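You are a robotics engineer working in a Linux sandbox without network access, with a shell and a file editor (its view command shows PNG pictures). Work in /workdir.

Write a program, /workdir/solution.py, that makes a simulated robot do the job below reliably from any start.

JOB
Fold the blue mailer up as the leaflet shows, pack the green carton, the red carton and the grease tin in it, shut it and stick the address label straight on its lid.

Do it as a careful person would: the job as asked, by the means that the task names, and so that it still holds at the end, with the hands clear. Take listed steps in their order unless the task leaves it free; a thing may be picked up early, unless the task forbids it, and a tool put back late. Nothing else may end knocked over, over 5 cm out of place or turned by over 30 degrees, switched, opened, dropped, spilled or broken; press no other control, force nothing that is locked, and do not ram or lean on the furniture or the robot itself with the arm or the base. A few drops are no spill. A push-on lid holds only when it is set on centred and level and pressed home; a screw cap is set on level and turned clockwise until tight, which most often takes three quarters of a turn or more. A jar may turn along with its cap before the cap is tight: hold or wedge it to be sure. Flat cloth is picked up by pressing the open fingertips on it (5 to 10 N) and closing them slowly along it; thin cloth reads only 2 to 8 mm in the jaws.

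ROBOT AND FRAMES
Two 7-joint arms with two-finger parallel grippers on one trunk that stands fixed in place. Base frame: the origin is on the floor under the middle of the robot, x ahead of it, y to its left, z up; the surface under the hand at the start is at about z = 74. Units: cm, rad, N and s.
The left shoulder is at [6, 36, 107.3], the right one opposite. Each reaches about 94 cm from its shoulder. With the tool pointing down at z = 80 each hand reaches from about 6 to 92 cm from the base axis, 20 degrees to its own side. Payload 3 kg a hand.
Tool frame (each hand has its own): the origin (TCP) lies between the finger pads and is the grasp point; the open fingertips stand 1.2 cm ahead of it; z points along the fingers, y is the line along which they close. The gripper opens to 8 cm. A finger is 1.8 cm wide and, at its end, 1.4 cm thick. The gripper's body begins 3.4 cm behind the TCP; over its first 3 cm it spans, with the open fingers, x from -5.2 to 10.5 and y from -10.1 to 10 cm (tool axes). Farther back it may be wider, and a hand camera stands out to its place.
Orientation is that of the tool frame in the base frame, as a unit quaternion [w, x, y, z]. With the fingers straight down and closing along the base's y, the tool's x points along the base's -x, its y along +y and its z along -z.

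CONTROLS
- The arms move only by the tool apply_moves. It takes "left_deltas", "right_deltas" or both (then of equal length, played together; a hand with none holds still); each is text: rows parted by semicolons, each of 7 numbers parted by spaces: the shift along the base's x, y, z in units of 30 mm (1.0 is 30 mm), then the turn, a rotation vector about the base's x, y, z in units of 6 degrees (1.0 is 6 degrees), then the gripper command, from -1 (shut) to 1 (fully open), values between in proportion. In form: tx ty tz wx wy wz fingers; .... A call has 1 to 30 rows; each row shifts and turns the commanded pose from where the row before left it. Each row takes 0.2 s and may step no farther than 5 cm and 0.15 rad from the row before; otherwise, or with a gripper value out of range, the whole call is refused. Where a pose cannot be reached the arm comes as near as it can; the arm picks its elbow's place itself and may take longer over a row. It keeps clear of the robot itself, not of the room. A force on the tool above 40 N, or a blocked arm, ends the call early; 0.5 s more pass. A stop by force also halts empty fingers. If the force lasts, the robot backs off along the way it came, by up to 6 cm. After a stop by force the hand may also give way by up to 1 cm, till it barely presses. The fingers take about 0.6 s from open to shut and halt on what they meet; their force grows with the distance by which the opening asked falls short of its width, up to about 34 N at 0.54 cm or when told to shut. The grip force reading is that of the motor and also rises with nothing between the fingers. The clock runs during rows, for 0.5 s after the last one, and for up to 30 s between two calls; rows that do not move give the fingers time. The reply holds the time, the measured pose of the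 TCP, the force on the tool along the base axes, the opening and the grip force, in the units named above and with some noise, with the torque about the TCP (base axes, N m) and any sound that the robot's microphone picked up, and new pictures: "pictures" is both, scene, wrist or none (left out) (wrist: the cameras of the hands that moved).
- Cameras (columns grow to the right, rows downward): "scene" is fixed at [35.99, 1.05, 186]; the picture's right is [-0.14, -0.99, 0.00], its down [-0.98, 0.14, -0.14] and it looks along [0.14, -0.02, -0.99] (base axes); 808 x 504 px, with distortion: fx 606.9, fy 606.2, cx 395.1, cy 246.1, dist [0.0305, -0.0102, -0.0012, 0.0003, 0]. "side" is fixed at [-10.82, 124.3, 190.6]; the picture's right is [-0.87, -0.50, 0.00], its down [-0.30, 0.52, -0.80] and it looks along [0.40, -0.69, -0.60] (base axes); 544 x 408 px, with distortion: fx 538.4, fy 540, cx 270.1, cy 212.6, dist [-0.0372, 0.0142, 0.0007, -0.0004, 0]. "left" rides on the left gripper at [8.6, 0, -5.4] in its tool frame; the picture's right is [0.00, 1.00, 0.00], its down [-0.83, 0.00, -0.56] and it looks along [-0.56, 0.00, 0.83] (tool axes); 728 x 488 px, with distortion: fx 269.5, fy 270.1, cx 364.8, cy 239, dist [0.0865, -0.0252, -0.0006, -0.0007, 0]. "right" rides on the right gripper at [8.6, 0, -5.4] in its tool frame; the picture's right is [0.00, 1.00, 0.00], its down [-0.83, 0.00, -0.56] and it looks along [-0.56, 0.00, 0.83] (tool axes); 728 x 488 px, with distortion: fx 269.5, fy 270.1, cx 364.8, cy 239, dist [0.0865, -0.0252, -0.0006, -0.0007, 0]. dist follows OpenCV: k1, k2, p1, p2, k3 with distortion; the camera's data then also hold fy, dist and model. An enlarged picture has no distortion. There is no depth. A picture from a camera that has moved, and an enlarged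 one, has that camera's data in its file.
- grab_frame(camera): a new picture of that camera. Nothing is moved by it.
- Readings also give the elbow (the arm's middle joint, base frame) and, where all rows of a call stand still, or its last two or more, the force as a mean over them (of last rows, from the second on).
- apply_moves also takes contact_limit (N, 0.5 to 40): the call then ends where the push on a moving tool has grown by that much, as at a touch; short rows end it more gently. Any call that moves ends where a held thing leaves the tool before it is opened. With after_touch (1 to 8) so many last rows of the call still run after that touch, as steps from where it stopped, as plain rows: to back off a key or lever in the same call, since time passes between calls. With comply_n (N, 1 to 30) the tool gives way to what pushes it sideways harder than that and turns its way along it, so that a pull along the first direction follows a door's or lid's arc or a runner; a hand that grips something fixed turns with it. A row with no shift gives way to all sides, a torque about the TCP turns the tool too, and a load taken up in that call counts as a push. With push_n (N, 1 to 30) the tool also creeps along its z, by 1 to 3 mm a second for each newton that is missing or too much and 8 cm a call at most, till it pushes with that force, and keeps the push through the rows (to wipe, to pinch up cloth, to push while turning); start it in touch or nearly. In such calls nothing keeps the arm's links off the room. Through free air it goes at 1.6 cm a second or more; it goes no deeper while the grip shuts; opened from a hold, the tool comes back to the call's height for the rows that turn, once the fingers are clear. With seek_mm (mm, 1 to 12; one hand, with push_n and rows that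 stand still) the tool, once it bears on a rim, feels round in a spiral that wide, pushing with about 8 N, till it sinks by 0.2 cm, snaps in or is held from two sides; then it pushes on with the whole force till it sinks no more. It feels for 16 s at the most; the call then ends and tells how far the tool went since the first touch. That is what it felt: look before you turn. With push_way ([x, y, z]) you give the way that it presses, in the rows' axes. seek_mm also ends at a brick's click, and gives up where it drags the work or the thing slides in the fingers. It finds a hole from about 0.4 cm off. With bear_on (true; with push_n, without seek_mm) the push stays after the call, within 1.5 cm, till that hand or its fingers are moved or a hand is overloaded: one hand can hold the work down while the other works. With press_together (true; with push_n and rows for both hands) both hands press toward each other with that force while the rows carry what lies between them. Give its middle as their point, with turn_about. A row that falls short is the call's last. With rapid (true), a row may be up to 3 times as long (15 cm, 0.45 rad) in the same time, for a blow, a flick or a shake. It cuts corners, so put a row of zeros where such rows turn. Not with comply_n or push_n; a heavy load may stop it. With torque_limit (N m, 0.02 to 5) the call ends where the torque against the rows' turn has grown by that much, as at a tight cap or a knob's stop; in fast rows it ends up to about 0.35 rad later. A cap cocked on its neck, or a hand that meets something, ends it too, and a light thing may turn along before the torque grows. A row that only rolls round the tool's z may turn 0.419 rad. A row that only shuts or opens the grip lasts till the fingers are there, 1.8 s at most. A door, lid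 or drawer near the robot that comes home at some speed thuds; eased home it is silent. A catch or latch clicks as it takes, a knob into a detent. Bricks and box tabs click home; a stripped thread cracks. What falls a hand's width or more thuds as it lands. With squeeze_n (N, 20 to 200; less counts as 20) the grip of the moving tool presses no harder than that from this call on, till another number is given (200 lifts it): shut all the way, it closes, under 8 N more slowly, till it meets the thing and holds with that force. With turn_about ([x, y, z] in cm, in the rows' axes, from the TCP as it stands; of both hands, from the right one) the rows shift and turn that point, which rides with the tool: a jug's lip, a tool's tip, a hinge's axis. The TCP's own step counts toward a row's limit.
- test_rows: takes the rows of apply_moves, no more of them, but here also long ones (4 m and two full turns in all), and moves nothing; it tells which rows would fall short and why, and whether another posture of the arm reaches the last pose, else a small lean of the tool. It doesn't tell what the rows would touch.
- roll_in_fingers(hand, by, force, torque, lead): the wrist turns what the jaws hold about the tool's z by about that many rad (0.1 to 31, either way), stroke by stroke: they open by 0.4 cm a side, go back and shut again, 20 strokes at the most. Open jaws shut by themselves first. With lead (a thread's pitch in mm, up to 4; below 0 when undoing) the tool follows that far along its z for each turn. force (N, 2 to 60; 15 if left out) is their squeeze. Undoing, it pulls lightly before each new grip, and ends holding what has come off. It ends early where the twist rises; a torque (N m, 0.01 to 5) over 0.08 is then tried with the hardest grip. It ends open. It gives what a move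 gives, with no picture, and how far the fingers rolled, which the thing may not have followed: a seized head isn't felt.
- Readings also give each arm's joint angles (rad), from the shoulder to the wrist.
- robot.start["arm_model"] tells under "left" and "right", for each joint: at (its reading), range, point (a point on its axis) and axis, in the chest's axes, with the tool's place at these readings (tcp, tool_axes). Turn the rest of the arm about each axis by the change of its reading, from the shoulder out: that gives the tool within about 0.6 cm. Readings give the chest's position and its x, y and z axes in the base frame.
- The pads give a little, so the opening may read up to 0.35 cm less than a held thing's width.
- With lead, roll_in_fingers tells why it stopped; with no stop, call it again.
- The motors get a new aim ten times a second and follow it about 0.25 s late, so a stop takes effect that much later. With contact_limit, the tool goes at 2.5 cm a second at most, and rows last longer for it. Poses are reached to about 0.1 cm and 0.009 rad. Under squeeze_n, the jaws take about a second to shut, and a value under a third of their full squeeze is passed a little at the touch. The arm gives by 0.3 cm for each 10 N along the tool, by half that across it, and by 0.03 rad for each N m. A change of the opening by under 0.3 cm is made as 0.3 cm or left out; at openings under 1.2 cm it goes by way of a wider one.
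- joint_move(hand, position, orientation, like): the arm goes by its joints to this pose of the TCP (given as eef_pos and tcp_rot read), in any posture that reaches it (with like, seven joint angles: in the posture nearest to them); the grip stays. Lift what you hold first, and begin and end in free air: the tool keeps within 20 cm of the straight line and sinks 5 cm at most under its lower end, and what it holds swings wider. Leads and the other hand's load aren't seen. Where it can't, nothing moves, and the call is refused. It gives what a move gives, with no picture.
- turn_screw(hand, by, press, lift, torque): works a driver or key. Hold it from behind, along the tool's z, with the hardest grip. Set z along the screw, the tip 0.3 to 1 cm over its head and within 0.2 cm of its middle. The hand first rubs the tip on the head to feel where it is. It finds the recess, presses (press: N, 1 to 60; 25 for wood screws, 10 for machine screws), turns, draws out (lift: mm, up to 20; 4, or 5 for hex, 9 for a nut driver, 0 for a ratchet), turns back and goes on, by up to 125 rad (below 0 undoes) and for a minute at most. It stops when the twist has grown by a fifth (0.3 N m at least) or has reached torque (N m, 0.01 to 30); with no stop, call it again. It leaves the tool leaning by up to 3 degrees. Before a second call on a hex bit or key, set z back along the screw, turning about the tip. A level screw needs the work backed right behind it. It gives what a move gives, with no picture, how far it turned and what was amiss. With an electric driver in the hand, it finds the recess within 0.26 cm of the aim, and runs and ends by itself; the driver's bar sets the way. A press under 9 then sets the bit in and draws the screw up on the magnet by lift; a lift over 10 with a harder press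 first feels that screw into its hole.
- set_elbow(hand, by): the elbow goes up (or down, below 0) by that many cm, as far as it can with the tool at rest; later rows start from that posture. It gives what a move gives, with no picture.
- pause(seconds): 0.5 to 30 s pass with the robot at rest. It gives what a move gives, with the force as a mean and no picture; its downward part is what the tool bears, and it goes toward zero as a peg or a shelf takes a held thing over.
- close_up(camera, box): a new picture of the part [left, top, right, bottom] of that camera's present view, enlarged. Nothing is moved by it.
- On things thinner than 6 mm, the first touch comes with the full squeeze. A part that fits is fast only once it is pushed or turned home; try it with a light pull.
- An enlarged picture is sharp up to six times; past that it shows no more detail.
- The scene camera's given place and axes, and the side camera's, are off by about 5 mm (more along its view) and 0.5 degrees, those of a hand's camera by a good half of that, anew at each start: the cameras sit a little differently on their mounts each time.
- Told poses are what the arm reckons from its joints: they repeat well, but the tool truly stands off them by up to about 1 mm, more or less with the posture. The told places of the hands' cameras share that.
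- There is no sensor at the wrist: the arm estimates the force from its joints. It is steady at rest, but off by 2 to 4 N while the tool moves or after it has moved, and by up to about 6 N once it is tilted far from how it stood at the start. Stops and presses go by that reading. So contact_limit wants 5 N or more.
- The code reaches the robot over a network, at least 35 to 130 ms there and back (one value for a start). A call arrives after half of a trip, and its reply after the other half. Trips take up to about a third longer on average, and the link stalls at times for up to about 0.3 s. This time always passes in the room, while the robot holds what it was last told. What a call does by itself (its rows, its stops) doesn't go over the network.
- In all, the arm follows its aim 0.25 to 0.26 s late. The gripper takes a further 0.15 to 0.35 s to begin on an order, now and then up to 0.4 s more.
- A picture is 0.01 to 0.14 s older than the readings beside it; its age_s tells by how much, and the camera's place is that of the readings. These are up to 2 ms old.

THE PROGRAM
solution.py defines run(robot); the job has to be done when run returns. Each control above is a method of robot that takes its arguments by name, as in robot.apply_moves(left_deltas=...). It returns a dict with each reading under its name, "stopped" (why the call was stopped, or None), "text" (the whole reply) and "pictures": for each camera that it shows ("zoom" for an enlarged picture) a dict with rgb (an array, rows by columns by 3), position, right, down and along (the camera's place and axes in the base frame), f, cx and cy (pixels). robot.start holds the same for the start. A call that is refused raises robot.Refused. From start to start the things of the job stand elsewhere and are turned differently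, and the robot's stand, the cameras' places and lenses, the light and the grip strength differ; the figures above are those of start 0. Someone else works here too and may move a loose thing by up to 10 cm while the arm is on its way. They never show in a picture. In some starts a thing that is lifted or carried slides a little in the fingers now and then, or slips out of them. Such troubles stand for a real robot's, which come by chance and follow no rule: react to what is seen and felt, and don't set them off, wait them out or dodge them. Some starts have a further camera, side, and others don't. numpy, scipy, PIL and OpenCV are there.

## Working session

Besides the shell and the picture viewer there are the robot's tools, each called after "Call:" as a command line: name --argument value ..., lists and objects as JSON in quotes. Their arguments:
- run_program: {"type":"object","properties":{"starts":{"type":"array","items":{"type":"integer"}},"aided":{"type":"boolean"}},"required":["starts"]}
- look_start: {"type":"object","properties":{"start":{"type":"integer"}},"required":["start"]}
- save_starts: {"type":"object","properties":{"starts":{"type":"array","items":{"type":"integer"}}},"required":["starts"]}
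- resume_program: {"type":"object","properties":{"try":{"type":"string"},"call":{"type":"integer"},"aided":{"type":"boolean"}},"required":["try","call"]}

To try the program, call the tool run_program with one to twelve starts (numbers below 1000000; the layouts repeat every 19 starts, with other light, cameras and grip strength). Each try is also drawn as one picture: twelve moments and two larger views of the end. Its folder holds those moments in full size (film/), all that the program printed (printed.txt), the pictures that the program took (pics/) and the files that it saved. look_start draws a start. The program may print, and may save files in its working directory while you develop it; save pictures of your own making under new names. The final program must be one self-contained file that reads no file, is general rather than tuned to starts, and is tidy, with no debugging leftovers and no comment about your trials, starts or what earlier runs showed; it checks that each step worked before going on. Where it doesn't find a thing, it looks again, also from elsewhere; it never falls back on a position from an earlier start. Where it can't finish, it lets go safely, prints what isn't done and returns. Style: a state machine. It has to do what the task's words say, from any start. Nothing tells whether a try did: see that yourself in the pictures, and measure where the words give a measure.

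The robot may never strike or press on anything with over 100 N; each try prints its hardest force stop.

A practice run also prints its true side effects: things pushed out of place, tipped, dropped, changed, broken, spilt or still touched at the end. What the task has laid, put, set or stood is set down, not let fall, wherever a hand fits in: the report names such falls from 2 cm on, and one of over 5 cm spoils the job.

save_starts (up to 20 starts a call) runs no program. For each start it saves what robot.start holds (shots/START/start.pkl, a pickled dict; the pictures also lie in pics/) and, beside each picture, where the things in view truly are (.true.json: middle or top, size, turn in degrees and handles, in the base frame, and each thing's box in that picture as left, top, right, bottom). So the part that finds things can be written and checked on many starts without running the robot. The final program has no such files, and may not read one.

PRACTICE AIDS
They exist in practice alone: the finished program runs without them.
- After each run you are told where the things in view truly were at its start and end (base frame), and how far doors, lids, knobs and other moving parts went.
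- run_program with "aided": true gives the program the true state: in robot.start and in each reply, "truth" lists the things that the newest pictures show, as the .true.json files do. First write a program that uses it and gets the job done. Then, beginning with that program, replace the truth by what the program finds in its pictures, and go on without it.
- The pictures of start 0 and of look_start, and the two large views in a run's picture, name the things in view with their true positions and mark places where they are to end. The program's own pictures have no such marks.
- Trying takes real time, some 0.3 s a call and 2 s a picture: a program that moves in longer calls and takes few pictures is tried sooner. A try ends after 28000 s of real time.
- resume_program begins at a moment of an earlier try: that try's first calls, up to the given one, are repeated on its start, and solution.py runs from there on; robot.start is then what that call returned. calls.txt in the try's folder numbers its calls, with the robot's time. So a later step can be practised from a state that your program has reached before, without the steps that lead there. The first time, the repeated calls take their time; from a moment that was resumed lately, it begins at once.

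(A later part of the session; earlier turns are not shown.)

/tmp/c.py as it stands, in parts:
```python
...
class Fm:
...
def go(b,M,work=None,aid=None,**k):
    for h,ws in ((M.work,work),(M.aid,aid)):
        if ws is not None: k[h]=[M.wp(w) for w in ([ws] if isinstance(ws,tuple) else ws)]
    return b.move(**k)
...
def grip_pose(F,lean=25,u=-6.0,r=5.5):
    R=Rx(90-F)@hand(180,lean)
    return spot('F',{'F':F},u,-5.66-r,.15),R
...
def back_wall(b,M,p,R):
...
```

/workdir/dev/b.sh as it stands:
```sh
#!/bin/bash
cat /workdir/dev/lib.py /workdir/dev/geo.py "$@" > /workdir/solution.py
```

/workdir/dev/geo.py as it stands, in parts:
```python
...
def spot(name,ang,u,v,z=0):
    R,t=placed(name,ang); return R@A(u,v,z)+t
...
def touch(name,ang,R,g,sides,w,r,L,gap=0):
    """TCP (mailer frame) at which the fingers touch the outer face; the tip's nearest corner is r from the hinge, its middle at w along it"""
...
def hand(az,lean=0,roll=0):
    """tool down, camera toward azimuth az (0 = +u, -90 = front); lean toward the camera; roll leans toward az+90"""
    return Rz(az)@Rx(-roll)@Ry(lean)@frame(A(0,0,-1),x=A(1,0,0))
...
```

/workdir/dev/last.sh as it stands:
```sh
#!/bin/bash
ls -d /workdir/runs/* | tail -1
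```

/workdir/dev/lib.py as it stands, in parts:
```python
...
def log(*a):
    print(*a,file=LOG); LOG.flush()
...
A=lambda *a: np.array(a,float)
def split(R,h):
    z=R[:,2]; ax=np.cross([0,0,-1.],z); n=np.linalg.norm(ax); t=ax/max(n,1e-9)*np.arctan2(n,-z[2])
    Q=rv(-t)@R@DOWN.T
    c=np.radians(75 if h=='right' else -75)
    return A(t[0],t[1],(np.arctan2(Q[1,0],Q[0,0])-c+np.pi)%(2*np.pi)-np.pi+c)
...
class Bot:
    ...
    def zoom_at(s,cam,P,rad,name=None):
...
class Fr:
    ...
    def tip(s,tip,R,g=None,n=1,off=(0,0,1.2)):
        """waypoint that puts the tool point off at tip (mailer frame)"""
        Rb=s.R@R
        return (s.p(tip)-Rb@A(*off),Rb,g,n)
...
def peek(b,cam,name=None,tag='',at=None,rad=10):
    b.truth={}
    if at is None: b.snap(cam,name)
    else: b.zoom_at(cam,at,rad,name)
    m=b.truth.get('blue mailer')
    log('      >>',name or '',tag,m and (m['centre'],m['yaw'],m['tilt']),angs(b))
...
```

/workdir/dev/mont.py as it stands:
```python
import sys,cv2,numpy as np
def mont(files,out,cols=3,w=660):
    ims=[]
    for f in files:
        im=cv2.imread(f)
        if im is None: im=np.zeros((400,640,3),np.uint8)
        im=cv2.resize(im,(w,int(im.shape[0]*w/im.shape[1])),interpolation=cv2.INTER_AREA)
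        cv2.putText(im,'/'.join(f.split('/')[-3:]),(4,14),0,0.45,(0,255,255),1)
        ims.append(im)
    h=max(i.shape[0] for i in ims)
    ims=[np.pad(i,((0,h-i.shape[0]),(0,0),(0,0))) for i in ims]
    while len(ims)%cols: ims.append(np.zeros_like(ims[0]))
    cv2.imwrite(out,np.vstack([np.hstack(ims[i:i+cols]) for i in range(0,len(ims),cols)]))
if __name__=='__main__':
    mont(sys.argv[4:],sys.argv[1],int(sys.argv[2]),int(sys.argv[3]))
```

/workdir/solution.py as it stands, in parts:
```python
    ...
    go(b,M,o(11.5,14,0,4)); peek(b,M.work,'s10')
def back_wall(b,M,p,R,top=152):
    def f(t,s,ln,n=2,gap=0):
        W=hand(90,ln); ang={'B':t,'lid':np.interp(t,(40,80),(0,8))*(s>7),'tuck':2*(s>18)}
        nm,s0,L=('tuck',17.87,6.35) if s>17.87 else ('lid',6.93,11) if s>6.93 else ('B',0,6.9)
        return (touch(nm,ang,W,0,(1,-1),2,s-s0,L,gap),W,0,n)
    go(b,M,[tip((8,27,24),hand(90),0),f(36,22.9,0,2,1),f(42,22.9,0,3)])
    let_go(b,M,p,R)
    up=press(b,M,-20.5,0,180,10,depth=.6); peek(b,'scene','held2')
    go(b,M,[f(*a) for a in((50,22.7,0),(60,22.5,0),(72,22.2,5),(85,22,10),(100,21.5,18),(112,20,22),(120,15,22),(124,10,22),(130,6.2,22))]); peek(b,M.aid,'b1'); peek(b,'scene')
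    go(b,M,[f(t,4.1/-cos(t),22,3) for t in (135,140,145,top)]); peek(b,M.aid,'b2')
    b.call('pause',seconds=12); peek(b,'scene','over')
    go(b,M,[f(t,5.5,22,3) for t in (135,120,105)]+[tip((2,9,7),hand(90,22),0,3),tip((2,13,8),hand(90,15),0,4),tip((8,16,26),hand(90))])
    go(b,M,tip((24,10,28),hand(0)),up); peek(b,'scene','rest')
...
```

View /workdir/v/m1.png

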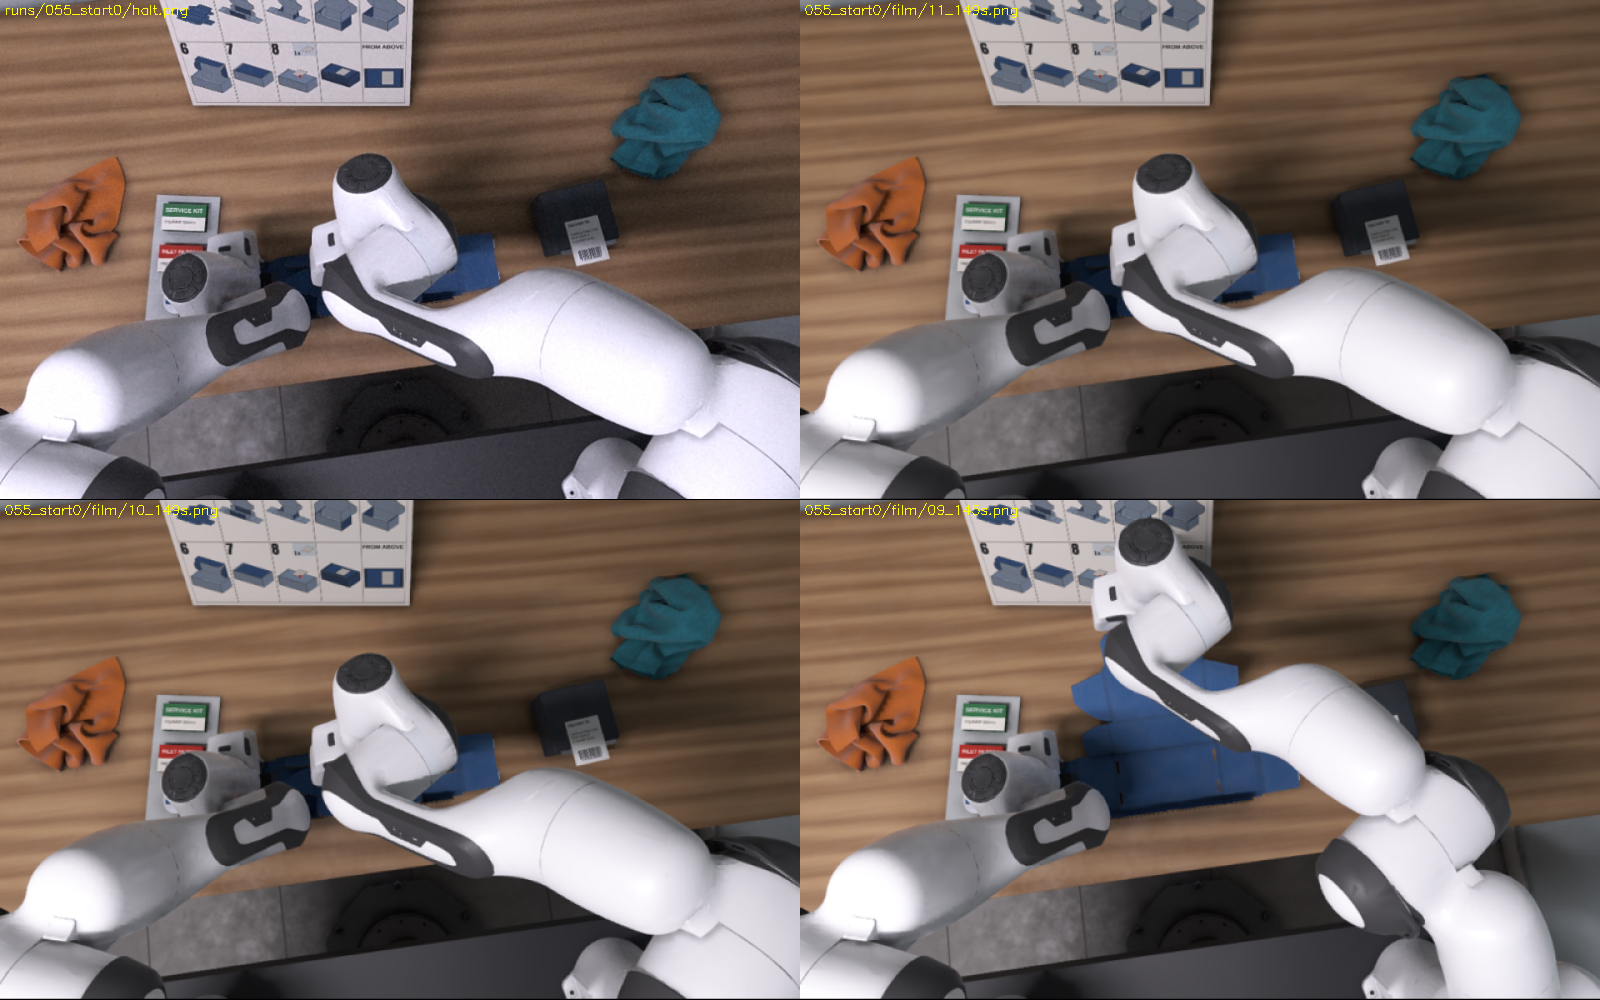

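```bash
cd /workdir; python3 - <<'EOF'
s=open('dev/st.py').read()
i=s.rindex('def back_wall(b,M,p,R,top=152)')
open('dev/st.py','w').write(s[:i])
EOF
cat > dev/e23.py <<'EOF'
def main(b):
    b.joints=True
    M=Fm(58.5,2.7,-90,-1)
    p,R=grip_pose(81,15,-5.5)
    go(b,M,aid=(p,R,3.5)); peek(b,M.work,'a0')
    go(b,M,aid=[(p-R[:,2]*3,R,3.5,3),(p+A(-6,0,12),R,3.5)])
    W=hand(180,15)
    f=lambda t,n=2,gap=0: (touch('Lw',{'B':t},W,0,(1,-1),19.0,3.6,6.0,gap),W,0,n)
    g=lambda t,n=2,d=0: tip(spot('Lw',{'B':t},-13,18.8)+A(0,1.45+d,0),W,0,n)
    w=g(66,2,2)
    go(b,M,aid=[(w[0]+A(-7,-12,6),W,0),(w[0]+A(-7,0,2),W,0),w]); peek(b,M.aid,'a1')
    go(b,M,aid=[g(t,3) for t in (70,80,88,92)]); peek(b,M.work,'a2'); peek(b,'scene','a3')
    def o(u,z,ro,g,n=3): return tip((u,0,z),hand(-90,0,ro),g,n,(0,-g/2,1.28))
    go(b,M,[o(10.6,6.2,15,5.4),o(10.4,4.5,12,5.4)]); peek(b,M.work,'s5')
    go(b,M,[o(10.3,3.1,0,5.4,4)]); peek(b,M.work,'s6')
    for gs in((4.8,4.2,3.6),(3,2.4),(1.8,),(1.4,),(1.1,)):
        r=go(b,M,[o(10.1,3.1,0,g) for g in gs]); peek(b,M.work,'s7_%g'%gs[-1]); log(r['left_grip_force'])
    go(b,M,o(10.0,3.1,0,1.0)[:2]+(0,)); peek(b,M.work,'s8')
    go(b,M,o(10.0,3.1,0,1.0)[:2]+(4,)); peek(b,M.work,'s9')
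    go(b,M,o(11.5,14,0,4)); peek(b,M.work,'s10')
EOF
dev/b.sh dev/st.py dev/e23.py
```

```text
(no output)
```

Call:
resume_program --try "052_start0" --call 89 --aided true

```text
start 0: the program ran to its end; ended at 264 s after 29 calls; force stops 0; side effects: order box right dust is still touched; picture: runs/056_start0/film.png
truly, at the start (base frame, cm): blue mailer middle [46.0, 2.7, 74.1], turned -73.0 degrees; green carton middle [63.1, 35.1, 75.6], turned -100.0 degrees; blue mailer inside top [46.3, 2.9, 74.3], turned -73.0 degrees; red carton middle [55.4, 36.4, 75.6], turned -100.0 degrees; grease tin middle [47.9, 37.7, 75.6], turned -100.0 degrees; address label middle [48.1, -36.6, 81.5], turned -85.0 degrees; order board middle [55.2, 36.4, 74.4], turned -100.0 degrees; blue mailer left inner wall middle [39.8, 22.6, 74.1], turned to 0.0 degrees (shut 90.0, open 0.0); blue mailer left wall top middle [40.9, 19.0, 74.1], turned to 0.0 degrees (shut 90.0, open 0.0); blue mailer left back ear middle [50.9, 16.9, 74.1], turned to 0.0 degrees (shut 90.0, open 0.0); blue mailer left outer wall middle [42.0, 15.4, 74.1], turned to -0.0 degrees (shut 90.0, open 0.0); blue mailer left lid wing middle [59.8, 18.9, 74.1], turned to 0.0 degrees (shut 90.0, open 0.0); blue mailer right back ear middle [58.1, -6.1, 74.1], turned to 0.0 degrees (shut 90.0, open 0.0); blue mailer right wall top middle [51.0, -13.6, 74.1], turned to 0.0 degrees (shut 90.0, open 0.0); blue mailer right outer wall middle [49.9, -10.0, 74.1], turned to -0.0 degrees (shut 90.0, open 0.0); blue mailer right inner wall middle [52.2, -17.1, 74.1], turned to 0.0 degrees (shut 90.0, open 0.0)
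truly, at the end (base frame, cm): blue mailer middle [57.3, 1.6, 74.1], turned -95.0 degrees; green carton middle [63.1, 35.1, 75.6], turned -100.0 degrees; blue mailer inside top [57.7, 1.6, 74.3], turned -95.0 degrees; red carton middle [55.4, 36.4, 75.6], turned -100.0 degrees; grease tin middle [47.9, 37.7, 75.6], turned -100.0 degrees; blue mailer right lid wing middle [62.7, -10.2, 86.5], turned to 1.5 degrees (shut 90.0, open 0.0); blue mailer left lid wing middle [64.8, 12.2, 86.5], turned to 0.1 degrees (shut 90.0, open 0.0); blue mailer left inner wall middle [58.3, 12.6, 81.3], turned to 62.3 degrees (shut 90.0, open 0.0); blue mailer left wall top middle [58.6, 15.8, 79.8], turned to 46.6 degrees (shut 90.0, open 0.0); blue mailer right back ear middle [62.1, -10.9, 77.4], turned to -1.1 degrees (shut 90.0, open 0.0); blue mailer lid middle [63.8, 1.0, 86.5], turned to 1.4 degrees (shut 90.0, open 0.0); blue mailer left back ear middle [61.6, 11.0, 77.7], turned to 82.6 degrees (shut 90.0, open 0.0); blue mailer left front ear middle [54.5, 11.8, 77.8], turned to 79.4 degrees (shut 90.0, open 0.0); blue mailer left outer wall middle [58.4, 13.6, 76.8], turned to 49.9 degrees (shut 90.0, open 0.0); blue mailer tuck flap middle [64.2, 1.0, 95.1], turned to 1.1 degrees (shut 90.0, open 0.0); blue mailer back wall middle [63.2, 1.0, 77.6], turned to 85.3 degrees (shut 90.0, open 0.0)
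truly, parts that move: blue mailer left inner wall turns from 90 (shut) to 0 (open) degrees: 0 at the start, 0 to 110.8 on the way, 62.3 at the end; blue mailer left wall top turns from 90 (shut) to 0 (open) degrees: 0 at the start, -0.4 to 83.1 on the way, 46.6 at the end; blue mailer left back ear turns from 90 (shut) to 0 (open) degrees: 0 at the start, -1.2 to 141 on the way, 82.6 at the end; blue mailer left outer wall turns from 90 (shut) to 0 (open) degrees: -0 at the start, -0 to 91.8 on the way, 49.9 at the end; blue mailer left lid wing turns from 90 (shut) to 0 (open) degrees: 0 at the start, 0 to 0.1 on the way, 0.1 at the end; blue mailer right back ear turns from 90 (shut) to 0 (open) degrees: 0 at the start, -1.2 to 0 on the way, -1.1 at the end; blue mailer right wall top turns from 90 (shut) to 0 (open) degrees: 0 at the start, 0 to 0 on the way, -0 at the end; blue mailer right outer wall turns from 90 (shut) to 0 (open) degrees: -0 at the start, -0 to 0.7 on the way, 0.3 at the end
```

```bash
cd /workdir; cat $(dev/last.sh)/log.txt | cut -c1-190
```

```text
#1 t=235.7 | r e0.21 F-1,1,1 o3.47 el25,-24 j0.5,0.5,0.2,2.3,0.5,0.1,-1.4 
      >> a0  ([58.4, 2.7, 74.1], -90.0, 0) B=68.1 F=81.1 Lo=91.2 Li=13.5 Lt=60.4 LB=100 LF=96.2 RF=-1
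#3 t=237.8 | r e0.24 F1,0,-1 o3.47 el16,-29 j0.5,0.1,0.1,2.4,0.4,0.3,-1.4 
#4 t=241.2 | r e0.19 F2,1,1 o0.00 el31,-27 j0.3,0.7,-0.0,1.6,0.4,0.8,-1.5 
      >> a1  ([58.4, 2.5, 74.1], -90.0, 0) B=68 F=81.1 Lo=89.2 Li=10.6 Lt=65 LB=96.7 RB=-1.1 LF=89.3
#6 t=244.3 | r e0.16 F1,0,0 o0.00 el26,-27 j0.4,0.5,-0.0,1.9,0.4,0.7,-1.5 
      >> a2  ([58.2, 2.5, 74.1], -92.0, 0) B=89.5 Lo=89.2 Li=9.5 Lt=66.3 lid=1.9 LB=89.5 RB=-1.1 LF=89.3 Rw=2.2
      >> a3  ([58.2, 2.5, 74.1], -92.0, 0) B=89.5 F=81.1 Lo=89.2 Li=9.5 Lt=66.3 lid=1.9 LB=89.5 RB=-1.1 LF=89.4 Rw=2.2
#9 t=246.3 | l e0.04 F0,0,3 o5.38 el24,20 j0.8,0.6,-0.4,2.1,0.8,0.6,-0.2 
      >> s5  ([58.1, 2.5, 74.1], -92.0, 0) B=89.3 F=81.4 Lo=87.7 Li=45 Lt=69.8 lid=1.8 LB=89.3 RB=-1.1 LF=95.1 Rw=1.6
#11 t=247.8 | l e0.03 F-1,0,3 o5.38 el23,16 j1.0,0.7,-0.5,2.0,0.6,0.6,0.0 
      >> s6  ([58.2, 2.6, 74.1], -92.0, 0) B=89.3 F=82.1 Lo=88.8 Li=54.2 Lt=81.2 lid=1.7 LB=89.4 RB=-1.1 LF=90 Rw=1.5
#13 t=250.7 | l e0.08 F0,-1,-2 o3.44 el23,17 j1.0,0.7,-0.5,2.0,0.6,0.6,0.0 
      >> s7_3.6  ([58.2, 2.5, 74.2], -92.0, 0) B=89.3 F=82.5 Lo=88.6 Li=66.6 Lt=83.1 lid=1.6 LB=89.4 RB=-1.1 LF=89.2 Rw=1.5
1.5
#15 t=253.3 | l e0.10 F-1,-1,-1 o2.12 el23,17 j1.0,0.7,-0.5,2.1,0.6,0.6,0.0 
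      >> s7_2.4  ([58.1, 2.6, 74.2], -92.0, 0) B=88.9 F=82.8 Lo=89 Li=82.2 Lt=82.8 lid=1.5 LB=89.4 RB=-1.1 LF=89.3 Rw=1.6
2.3
#17 t=254.6 | l e0.05 F0,-2,-1 o1.67 el23,17 j1.0,0.7,-0.5,2.1,0.6,0.6,0.0 
      >> s7_1.8  ([58.2, 2.7, 74.2], -92.0, 0) B=89.3 F=82.8 Lo=89.2 Li=91.7 Lt=78.2 lid=1.5 LB=89.5 RB=-1.1 LF=89.4 Rw=1.7
9.3
#19 t=256.3 | l e0.09 F-2,-1,1 o1.51 el23,17 j1.0,0.7,-0.5,2.1,0.6,0.6,0.0 
      >> s7_1.4  ([58.3, 2.8, 74.2], -92.0, 0) B=89.9 F=82.8 Lo=89.8 Li=98.2 Lt=73.6 lid=1.5 LB=89.5 RB=-1.1 LF=89.5 Rw=1.7
9.2
#21 t=258.2 | l e0.07 F0,0,0 o1.10 el23,17 j1.0,0.7,-0.5,2.1,0.6,0.6,0.0 stopped in row 3 (left hand): the held thing left the tool; the commanded pose is now the measu
#22 t=258.9 | l e0.07 F0,0,-1 o1.10 el23,17 j1.0,0.7,-0.5,2.1,0.6,0.6,0.0 
      >> s7_1.1  ([58.4, 2.8, 74.1], -91.0, 0) B=90.6 F=82.4 Lo=89.9 Li=108.5 Lt=69.4 lid=1.8 LB=89.5 RB=-1.1 LF=89.5 Rw=3
1.2
#24 t=260.8 | l e0.03 F-1,0,-2 o0.90 el23,17 j1.0,0.7,-0.5,2.1,0.6,0.6,0.0 
      >> s8  ([58.4, 2.7, 74.2], -90.0, 0) B=90.8 F=82.4 Lo=90 Li=110.8 Lt=69.3 lid=1.9 LB=89.6 RB=-1.1 LF=89.6 Rw=3.6
#26 t=262.1 | l e0.04 F-1,1,-1 o4.00 el23,17 j1.0,0.7,-0.5,2.1,0.6,0.6,0.0 
      >> s9  ([58.4, 2.9, 74.1], -91.0, 0) B=90.7 F=82.3 Lo=88.6 Li=90.7 Lt=66.2 lid=1.7 LB=89.4 RB=-1.1 LF=89.2 Rw=1.8
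#28 t=263.6 | l e0.05 F0,-1,-2 o4.00 el19,21 j1.1,0.4,-0.7,2.1,0.4,0.7,0.2 
      >> s10  ([57.3, 1.6, 74.1], -95.0, 0) B=85.3 Lo=50 Li=62.3 Lt=46.6 lid=1.4 tuck=1.1 LB=82.6 RB=-1.1 LF=79.4 Rw=1.5
```

```bash
cd /workdir; d=$(dev/last.sh); python3 dev/mont.py v/m1.png 2 800 $d/s7_2.4.png $d/s8.png $d/s9.png $d/s10.png
```

```text
(no output)
```

View /workdir/v/m1.png

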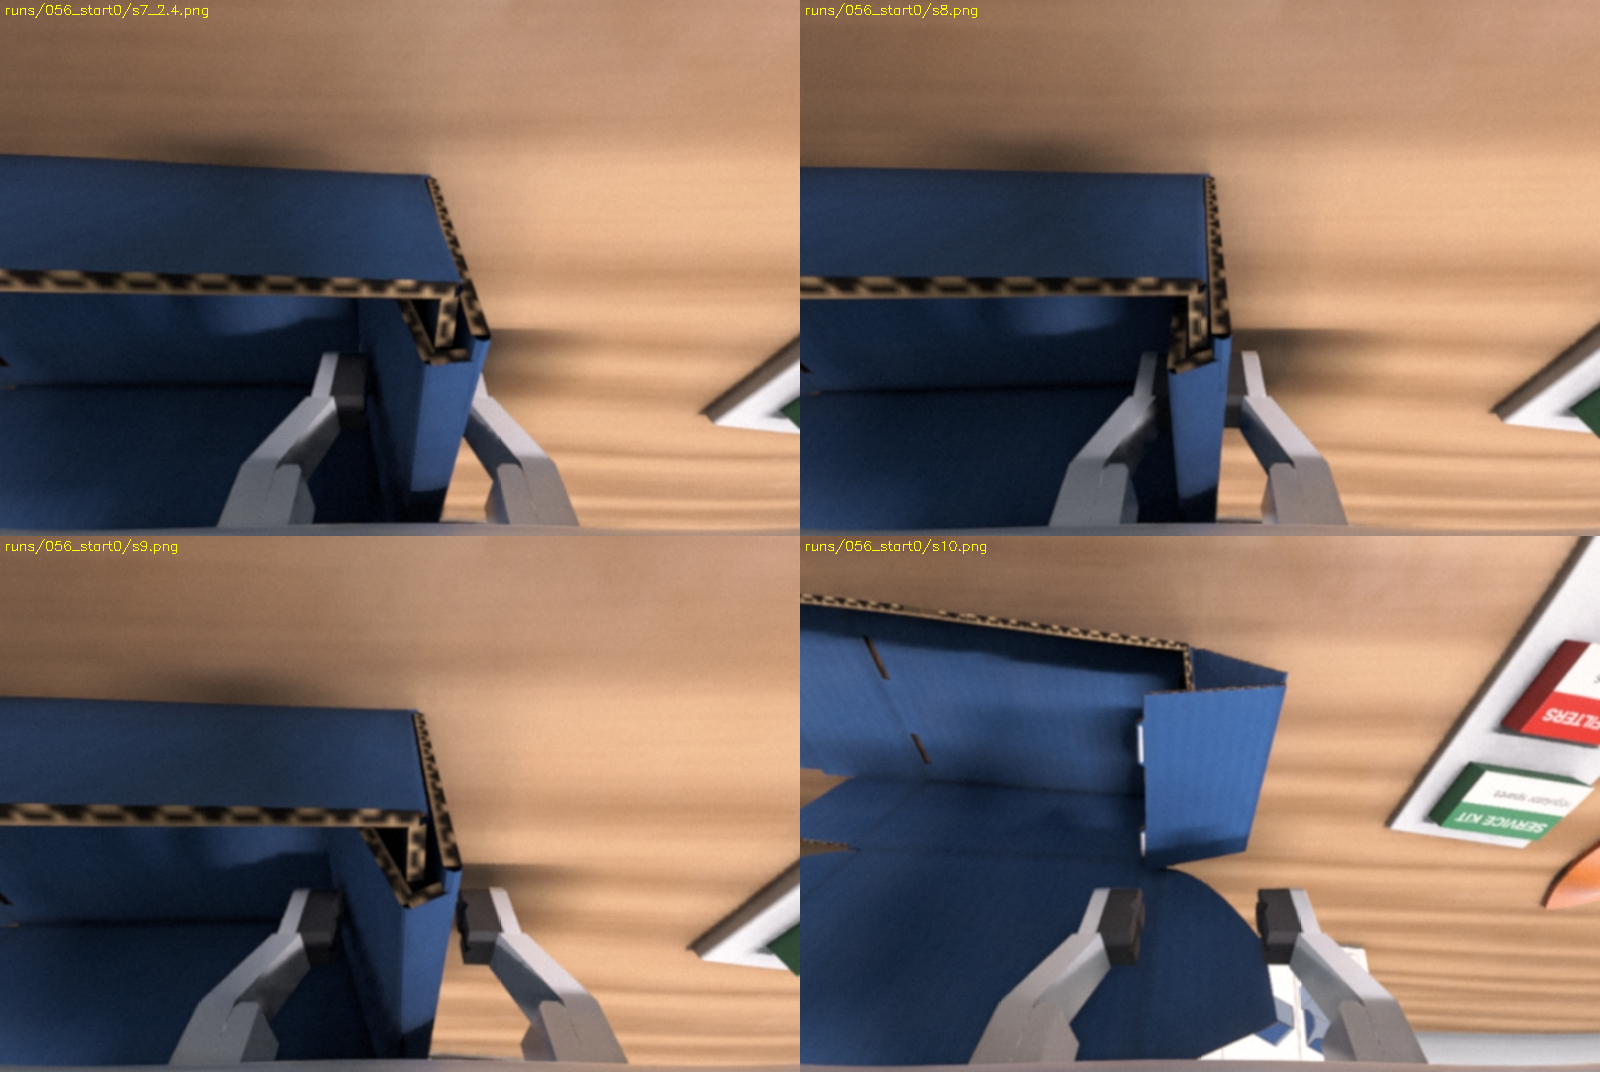

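```bash
cd /workdir; tail -14 runs/056_start0/calls.txt; cat > dev/e24.py <<'EOF'
def main(b):
    b.strict=False
    M=Fm(58.5,2.7,-90,-1); b.g['left']=1.1
    def o(u,z,ro,g,n=3): return tip((u,0,z),hand(-90,0,ro),g,n,(0,-g/2,1.28))
    for z in np.arange(2.9,1.5,-.15):
        r=go(b,M,o(10.05,z,0,1.1,2)); peek(b,M.work,None,'z %.2f grip %.1f'%(z,r['left_grip_force']))
        if r['left_force'][2]>15: break
    peek(b,M.work,'s8')
    go(b,M,o(10.05,z,0,1.1)[:2]+(3,)); peek(b,M.work,'s9')
    go(b,M,o(11,14,0,3)); peek(b,M.work,'s10')
EOF
dev/b.sh dev/st.py dev/e24.py
```

```text
105 253.4 s grab_frame
106 254.6 s apply_moves
107 254.7 s grab_frame
108 256.3 s apply_moves
109 256.4 s grab_frame
110 258.2 s apply_moves
111 258.9 s apply_moves
112 259.0 s grab_frame
113 260.8 s apply_moves
114 260.8 s grab_frame
115 262.1 s apply_moves
116 262.1 s grab_frame
117 263.6 s apply_moves
118 263.7 s grab_frame
```

Call:
resume_program --try "056_start0" --call 112 --aided true

```text
start 0: the program ran to its end; ended at 272 s after 21 calls; force stops 0; side effects: order box right dust is still touched; picture: runs/057_start0/film.png
truly, at the start (base frame, cm): blue mailer middle [46.0, 2.7, 74.1], turned -73.0 degrees; green carton middle [63.1, 35.1, 75.6], turned -100.0 degrees; blue mailer inside top [46.3, 2.9, 74.3], turned -73.0 degrees; red carton middle [55.4, 36.4, 75.6], turned -100.0 degrees; grease tin middle [47.9, 37.7, 75.6], turned -100.0 degrees; address label middle [48.1, -36.6, 81.5], turned -85.0 degrees; order board middle [55.2, 36.4, 74.4], turned -100.0 degrees; blue mailer left inner wall middle [39.8, 22.6, 74.1], turned to 0.0 degrees (shut 90.0, open 0.0); blue mailer left wall top middle [40.9, 19.0, 74.1], turned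 to 0.0 degrees (shut 90.0, open 0.0); blue mailer left back ear middle [50.9, 16.9, 74.1], turned to 0.0 degrees (shut 90.0, open 0.0); blue mailer left outer wall middle [42.0, 15.4, 74.1], turned to -0.0 degrees (shut 90.0, open 0.0); blue mailer left lid wing middle [59.8, 18.9, 74.1], turned to 0.0 degrees (shut 90.0, open 0.0); blue mailer right back ear middle [58.1, -6.1, 74.1], turned to 0.0 degrees (shut 90.0, open 0.0); blue mailer right wall top middle [51.0, -13.6, 74.1], turned to 0.0 degrees (shut 90.0, open 0.0); blue mailer right outer wall middle [49.9, -10.0, 74.1], turned to -0.0 degrees (shut 90.0, open 0.0); blue mailer right inner wall middle [52.2, -17.1, 74.1], turned to 0.0 degrees (shut 90.0, open 0.0)
truly, at the end (base frame, cm): blue mailer middle [58.5, 2.9, 74.1], turned -92.0 degrees; green carton middle [63.1, 35.1, 75.6], turned -100.0 degrees; blue mailer inside top [58.9, 2.9, 74.3], turned -92.0 degrees; red carton middle [55.4, 36.4, 75.6], turned -100.0 degrees; grease tin middle [47.9, 37.7, 75.6], turned -100.0 degrees; blue mailer right lid wing middle [63.4, -8.6, 86.5], turned to 1.5 degrees (shut 90.0, open 0.0); blue mailer left lid wing middle [64.3, 13.9, 86.5], turned to 0.1 degrees (shut 90.0, open 0.0); blue mailer left wall top middle [58.8, 12.4, 81.2], turned to 69.4 degrees (shut 90.0, open 0.0); blue mailer left inner wall middle [58.8, 11.9, 77.9], turned to 107.4 degrees (shut 90.0, open 0.0); blue mailer left outer wall middle [58.9, 12.7, 77.6], turned to 89.8 degrees (shut 90.0, open 0.0); blue mailer right back ear middle [63.7, -9.3, 77.5], turned to -1.1 degrees (shut 90.0, open 0.0); blue mailer left front ear middle [55.3, 12.5, 77.8], turned to 89.5 degrees (shut 90.0, open 0.0); blue mailer lid middle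 [63.9, 2.7, 86.5], turned to 0.8 degrees (shut 90.0, open 0.0); blue mailer tuck flap middle [63.6, 2.7, 95.1], turned to 1.0 degrees (shut 90.0, open 0.0); blue mailer front wall middle [52.4, 3.1, 77.5], turned to 82.4 degrees (shut 90.0, open 0.0); blue mailer back wall middle [64.1, 2.7, 77.6], turned to 90.8 degrees (shut 90.0, open 0.0)
truly, parts that move: blue mailer left inner wall turns from 90 (shut) to 0 (open) degrees: 0 at the start, 0 to 108.5 on the way, 107.4 at the end; blue mailer left wall top turns from 90 (shut) to 0 (open) degrees: 0 at the start, 0 to 83.1 on the way, 69.4 at the end; blue mailer left back ear turns from 90 (shut) to 0 (open) degrees: 0 at the start, 0 to 100.8 on the way, 89.5 at the end; blue mailer left outer wall turns from 90 (shut) to 0 (open) degrees: -0 at the start, -0 to 91.8 on the way, 89.8 at the end; blue mailer left lid wing turns from 90 (shut) to 0 (open) degrees: 0 at the start, 0 to 0.1 on the way, 0.1 at the end; blue mailer right back ear turns from 90 (shut) to 0 (open) degrees: 0 at the start, -1.1 to 0 on the way, -1.1 at the end; blue mailer right wall top turns from 90 (shut) to 0 (open) degrees: 0 at the start, 0 to 0 on the way, 0 at the end; blue mailer right outer wall turns from 90 (shut) to 0 (open) degrees: -0 at the start, -0 to 0.4 on the way, 0.3 at the end
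```

```bash
cd /workdir; cat $(dev/last.sh)/log.txt | cut -c1-190
```

```text
#1 t=260.1 | l e0.13 F0,0,1 o1.10 el23,17 
      >>  z 2.90 grip 1.2 ([58.4, 2.8, 74.1], -91.0, 0) B=90.6 F=82.4 Lo=89.9 Li=108.5 Lt=69.4 LB=89.5 RB=-1.1 LF=89.5 Rw=2.9
#3 t=261.1 | l e0.17 F1,-1,1 o1.12 el23,17 
      >>  z 2.75 grip 1.4 ([58.4, 2.8, 74.1], -91.0, 0) B=90.6 F=82.4 Lo=89.9 Li=108.4 Lt=69.4 LB=89.5 RB=-1.1 LF=89.5 Rw=2.5
#5 t=262.2 | l e0.18 F1,0,2 o1.12 el23,17 
      >>  z 2.60 grip 1.8 ([58.4, 2.8, 74.1], -91.0, 0) B=90.6 F=82.4 Lo=89.9 Li=108.5 Lt=69.4 LB=89.5 RB=-1.1 LF=89.5 Rw=2.3
#7 t=263.3 | l e0.27 F0,1,5 o1.12 el23,17 
      >>  z 2.45 grip 2.4 ([58.4, 2.8, 74.1], -91.0, 0) B=90.6 F=82.4 Lo=89.8 Li=108.3 Lt=69.5 LB=89.5 RB=-1.1 LF=89.5 Rw=2.1
#9 t=264.4 | l e0.42 F-1,1,7 o1.12 el23,17 
      >>  z 2.30 grip 2.1 ([58.4, 2.8, 74.1], -91.0, 0) B=90.6 F=82.4 Lo=89.9 Li=108.3 Lt=69.5 LB=89.5 RB=-1.1 LF=89.5 Rw=2.1
#11 t=265.5 | l e0.56 F-3,2,12 o1.13 el23,17 
      >>  z 2.15 grip 2.1 ([58.4, 2.8, 74.1], -91.0, 0) B=90.7 F=82.4 Lo=89.9 Li=108.2 Lt=69.5 LB=89.5 RB=-1.1 LF=89.5 Rw=2
#13 t=266.6 | l e0.71 F-2,2,14 o1.13 el23,17 
      >>  z 2.00 grip 2.7 ([58.4, 2.8, 74.1], -91.0, 0) B=90.7 F=82.4 Lo=89.9 Li=108.2 Lt=69.5 LB=89.5 RB=-1.1 LF=89.5 Rw=2
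#15 t=267.7 | l e0.85 F-4,3,19 o1.13 el23,17 
      >>  z 1.85 grip 2.3 ([58.4, 2.8, 74.1], -91.0, 0) B=90.8 F=82.4 Lo=89.8 Li=108.1 Lt=69.6 LB=89.5 RB=-1.1 LF=89.5 Rw=1.9
      >> s8  ([58.4, 2.8, 74.1], -91.0, 0) B=90.8 F=82.4 Lo=89.8 Li=108.1 Lt=69.6 LB=89.5 RB=-1.1 LF=89.5 Rw=1.9
#18 t=269.9 | l e0.87 F0,0,0 o3.01 el23,17 
      >> s9  ([58.4, 2.8, 74.1], -91.0, 0) B=90.8 F=82.4 Lo=89.8 Li=108 Lt=69.4 LB=89.5 RB=-1.1 LF=89.5 Rw=1.7
#20 t=271.4 | l e0.83 F-2,1,-1 o3.01 el19,21 
      >> s10  ([58.5, 2.9, 74.1], -92.0, 0) Lo=89.8 Li=107.4 Lt=69.4 lid=0.8 tuck=1 LB=89.5 RB=-1.1 LF=89.5 Rw=1.5
```

```bash
cd /workdir; cat > dev/e24.py <<'EOF'
def main(b):
    b.strict=False
    M=Fm(58.5,2.7,-90,-1); b.g['left']=0
    def o(u,z,ro,g,n=3): return tip((u,0,z),hand(-90,0,ro),g,n,(0,-g/2,1.28))
    def look(name):
        b.zoom_at('right',M.p(9,0,1),6,name)
    go(b,M,aid=[(A(-22,0,22),hand(180),0),(A(-16,-14,22),hand(90),0),(A(-8,-6,16),hand(0),0)][:2]);
    for z in np.arange(2.9,1.5,-.15):
        r=go(b,M,o(10.0,z,0,1.0,2)[:2]+(0,2)); peek(b,M.work,None,'z %.2f grip %.1f'%(z,r['left_grip_force']))
        if r['left_force'][2]>25 or r['stopped']: break
    log(r['text'])
    peek(b,M.work,'s8')
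    r=go(b,M,o(10.0,z,0,1.0)[:2]+(3,)); peek(b,M.work,'s9'); log([l for l in r['text'].split('\n') if not l.startswith(('left_','right_','chest'))],list(r))
    go(b,M,o(11,14,0,3)); peek(b,M.work,'s10')
    go(b,M,[(A(9,-3,16),hand(-90),0),(A(9,-3,14),hand(-180),0)]); peek(b,M.work,'s11'); b.zoom_at('left',M.p(9,0,1),5,'s12')
EOF
dev/b.sh dev/st.py dev/e24.py
```

```text
(no output)
```

Call:
resume_program --try "056_start0" --call 114 --aided true

```text
start 0: the program ran to its end; ended at 282 s after 25 calls; force stops 0; side effects: order box front is still touched; picture: runs/058_start0/film.png
truly, at the start (base frame, cm): blue mailer middle [46.0, 2.7, 74.1], turned -73.0 degrees; green carton middle [63.1, 35.1, 75.6], turned -100.0 degrees; blue mailer inside top [46.3, 2.9, 74.3], turned -73.0 degrees; red carton middle [55.4, 36.4, 75.6], turned -100.0 degrees; grease tin middle [47.9, 37.7, 75.6], turned -100.0 degrees; address label middle [48.1, -36.6, 81.5], turned -85.0 degrees; order board middle [55.2, 36.4, 74.4], turned -100.0 degrees; blue mailer left inner wall middle [39.8, 22.6, 74.1], turned to 0.0 degrees (shut 90.0, open 0.0); blue mailer left wall top middle [40.9, 19.0, 74.1], turned to 0.0 degrees (shut 90.0, open 0.0); blue mailer left back ear middle [50.9, 16.9, 74.1], turned to 0.0 degrees (shut 90.0, open 0.0); blue mailer left outer wall middle [42.0, 15.4, 74.1], turned to -0.0 degrees (shut 90.0, open 0.0); blue mailer left lid wing middle [59.8, 18.9, 74.1], turned to 0.0 degrees (shut 90.0, open 0.0); blue mailer right back ear middle [58.1, -6.1, 74.1], turned to 0.0 degrees (shut 90.0, open 0.0); blue mailer right wall top middle [51.0, -13.6, 74.1], turned to 0.0 degrees (shut 90.0, open 0.0); blue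 mailer right outer wall middle [49.9, -10.0, 74.1], turned to -0.0 degrees (shut 90.0, open 0.0); blue mailer right inner wall middle [52.2, -17.1, 74.1], turned to 0.0 degrees (shut 90.0, open 0.0)
truly, at the end (base frame, cm): blue mailer middle [50.1, 2.1, 79.7], turned -91.0 degrees; green carton middle [63.1, 35.1, 75.6], turned -100.0 degrees; blue mailer inside top [50.3, 2.1, 79.3], turned -91.0 degrees; red carton middle [55.4, 36.4, 75.6], turned -100.0 degrees; grease tin middle [47.9, 37.7, 75.6], turned -100.0 degrees; address label middle [48.1, -36.6, 81.5], turned -85.0 degrees; blue mailer left front ear middle [53.0, 11.7, 83.4], turned to 85.9 degrees (shut 90.0, open 0.0); blue mailer left inner wall middle [57.3, 13.1, 81.1], turned to 65.2 degrees (shut 90.0, open 0.0); blue mailer left outer wall middle [52.9, 14.2, 80.2], turned to 48.5 degrees (shut 90.0, open 0.0); blue mailer left wall top middle [55.8, 16.3, 80.8], turned to 45.6 degrees (shut 90.0, open 0.0); blue mailer front wall middle [52.4, 2.0, 85.9], turned to 89.4 degrees (shut 90.0, open 0.0); blue mailer left back ear middle [54.7, 11.9, 76.6], turned to 79.4 degrees (shut 90.0, open 0.0); blue mailer right front ear middle [52.0, -10.0, 86.0], turned to -0.9 degrees (shut 90.0, open 0.0); blue mailer left lid wing middle [63.8, 13.1, 74.2], turned to 0.1 degrees (shut 90.0, open 0.0); blue mailer back wall middle [54.7, 2.0, 74.2], turned to 78.9 degrees (shut 90.0, open 0.0); blue mailer right wall top middle [49.9, -15.0, 79.7], turned to 1.3 degrees (shut 90.0, open 0.0)
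truly, parts that move: blue mailer left inner wall turns from 90 (shut) to 0 (open) degrees: 0 at the start, 0 to 111.2 on the way, 65.2 at the end; blue mailer left wall top turns from 90 (shut) to 0 (open) degrees: 0 at the start, 0 to 69.4 on the way, 45.6 at the end; blue mailer left back ear turns from 90 (shut) to 0 (open) degrees: 0 at the start, 0 to 79.4 on the way, 79.4 at the end; blue mailer left outer wall turns from 90 (shut) to 0 (open) degrees: -0 at the start, -0 to 90.2 on the way, 48.5 at the end; blue mailer left lid wing turns from 90 (shut) to 0 (open) degrees: 0 at the start, 0 to 0.1 on the way, 0.1 at the end; blue mailer right back ear turns from 90 (shut) to 0 (open) degrees: 0 at the start, -1.1 to 0 on the way, -1.1 at the end; blue mailer right wall top turns from 90 (shut) to 0 (open) degrees: 0 at the start, 0 to 1.3 on the way, 1.3 at the end; blue mailer right outer wall turns from 90 (shut) to 0 (open) degrees: -0 at the start, -0 to 1 on the way, 1 at the end
```

```bash
cd /workdir; cat $(dev/last.sh)/log.txt | cut -c1-400; d=$(dev/last.sh); python3 dev/mont.py v/m1.png 2 800 $d/s8.png $d/s9.png $d/s11.png $d/s12.png
```

```text
#1 t=265.2 | r e0.07 F1,1,0 o0.00 el9,-34 
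#2 t=266.3 | l e0.16 F-1,0,1 o0.90 el23,17 
      >>  z 2.90 grip 34.0 ([58.6, 2.7, 74.2], -90.0, 0) B=90.8 F=82.4 Lo=90 Li=111.1 Lt=68.9 lid=1.4 tuck=1.1 LF=89.6 RF=-0.9
#4 t=267.4 | l e0.34 F1,0,3 o0.90 el23,17 
      >>  z 2.75 grip 34.6 ([58.7, 2.7, 74.2], -90.0, 0) B=90.8 F=82.4 Lo=90 Li=111.1 Lt=68.9 lid=1.4 tuck=1.1 LF=89.6 RF=-0.9
#6 t=268.5 | l e0.49 F-2,1,9 o0.90 el23,17 
      >>  z 2.60 grip 33.7 ([58.7, 2.7, 74.1], -90.0, 0) B=90.7 F=82.4 Lo=90 Li=111.2 Lt=68.8 lid=1.4 tuck=1.1 LF=89.6 RF=-0.9
#8 t=269.5 | l e0.64 F-3,2,12 o0.90 el23,17 
      >>  z 2.45 grip 34.0 ([58.7, 2.7, 74.1], -90.0, 0) B=90.7 F=82.4 Lo=90 Li=111.2 Lt=68.8 lid=1.4 tuck=1.1 LF=89.6 RF=-0.9
#10 t=270.6 | l e0.79 F-3,2,14 o0.90 el23,17 
      >>  z 2.30 grip 33.6 ([58.7, 2.7, 74.1], -90.0, 0) B=90.7 F=82.4 Lo=90 Li=111.2 Lt=68.8 lid=1.4 tuck=1.1 LF=89.6 RF=-0.9
#12 t=271.7 | l e0.94 F-5,3,18 o0.90 el23,17 
      >>  z 2.15 grip 33.9 ([58.7, 2.7, 74.1], -90.0, 0) B=90.7 F=82.4 Lo=90 Li=111.2 Lt=68.8 lid=1.4 tuck=1.1 LF=89.6 RF=-0.9
#14 t=272.8 | l e1.08 F-6,3,22 o0.90 el23,17 
      >>  z 2.00 grip 33.6 ([58.7, 2.7, 74.1], -90.0, 0) B=90.7 F=82.4 Lo=90.1 Li=111.1 Lt=68.9 lid=1.4 tuck=1.1 LF=89.6 RF=-0.9
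#16 t=273.9 | l e1.23 F-10,4,27 o0.90 el23,17 
      >>  z 1.85 grip 33.9 ([58.7, 2.7, 74.1], -90.0, 0) B=90.7 F=82.4 Lo=90.2 Li=111.1 Lt=68.9 lid=1.4 tuck=1.1 LF=89.7 RF=-0.9
clock: 273.9
left_eef_pos: [58.61, 12.18, 78.35]
left_tcp_rot: [0.003, -0.003, 1.0, -0.001]
left_force: [-9.6, 4.2, 27.0]
left_torque: [0.07, -0.08, -0.11]
left_opening: 0.9
left_grip_force: 33.9
left_joint angles: [0.969, 0.663, -0.515, 2.065, 0.607, 0.559, 0.024]
left_elbow: [23.58, 17.6, 127.81]
right_eef_pos: [44.45, -13.27, 95.99]
right_tcp_rot: [-0.001, 1.0, 0.0, 0.0]
right_force: [0.6, 0.3, 0.1]
right_torque: [0.11, 0.03, 0.09]
right_opening: 0.0
right_grip_force: 26.3
right_joint angles: [0.56, -0.129, -0.028, 2.538, -0.003, 0.731, -2.606]
right_elbow: [9.59, -34.0, 139.7]
left joints allow a turn about the tool's z of: [4.712, -2.269]
chest position: [-0.07, 0.0, 107.3]
chest axes: [[1.0, 0.0, 0.0007], [0.0, 1.0, 0.0], [-0.0007, 0.0, 1.0]]
      >> s8  ([58.7, 2.7, 74.1], -90.0, 0) B=90.7 F=82.4 Lo=90.2 Li=111.1 Lt=68.9 lid=1.4 tuck=1.1 LF=89.7 RF=-0.9
#19 t=276.3 | l e1.26 F0,0,0 o3.01 el23,17 
      >> s9  ([58.7, 3.3, 74.1], -90.0, 0) B=82.3 F=82.3 Lo=88.7 Li=92.5 Lt=65.2 lid=0.9 tuck=1.1 LF=89.2 RF=-0.9
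['clock: 276.3', "left joints allow a turn about the tool's z of: [4.712, -2.269]"] ['stopped', 'text', 'clock', 'left_eef_pos', 'left_tcp_rot', 'left_force', 'left_mean force', 'left_torque', 'left_opening', 'left_grip_force', 'left_joint angles', 'left_elbow', 'right_eef_pos', 'right_tcp_rot', 'right_force', 'right_mean force', 'right_torque', 'right_opening', 'right_grip_force', 'right_joint an
#21 t=277.8 | l e1.19 F1,0,-2 o3.02 el19,21 
      >> s10  ([53.1, 4.5, 81.5], -95.0, 57) B=81.8 F=82.2 Lo=86.4 Li=79.9 Lt=54.2 Rt=1.3 lid=-0.5 LF=88.8 RF=-0.9
#23 t=281.7 | l e0.02 F0,0,2 o0.00 el16,17 
      >> s11  ([50.1, 2.1, 79.7], -91.0, 79) B=78.9 F=89.4 Lo=48.5 Li=65.2 Lt=45.6 Rt=1.3 LB=79.4 LF=85.9 RF=-0.9
```

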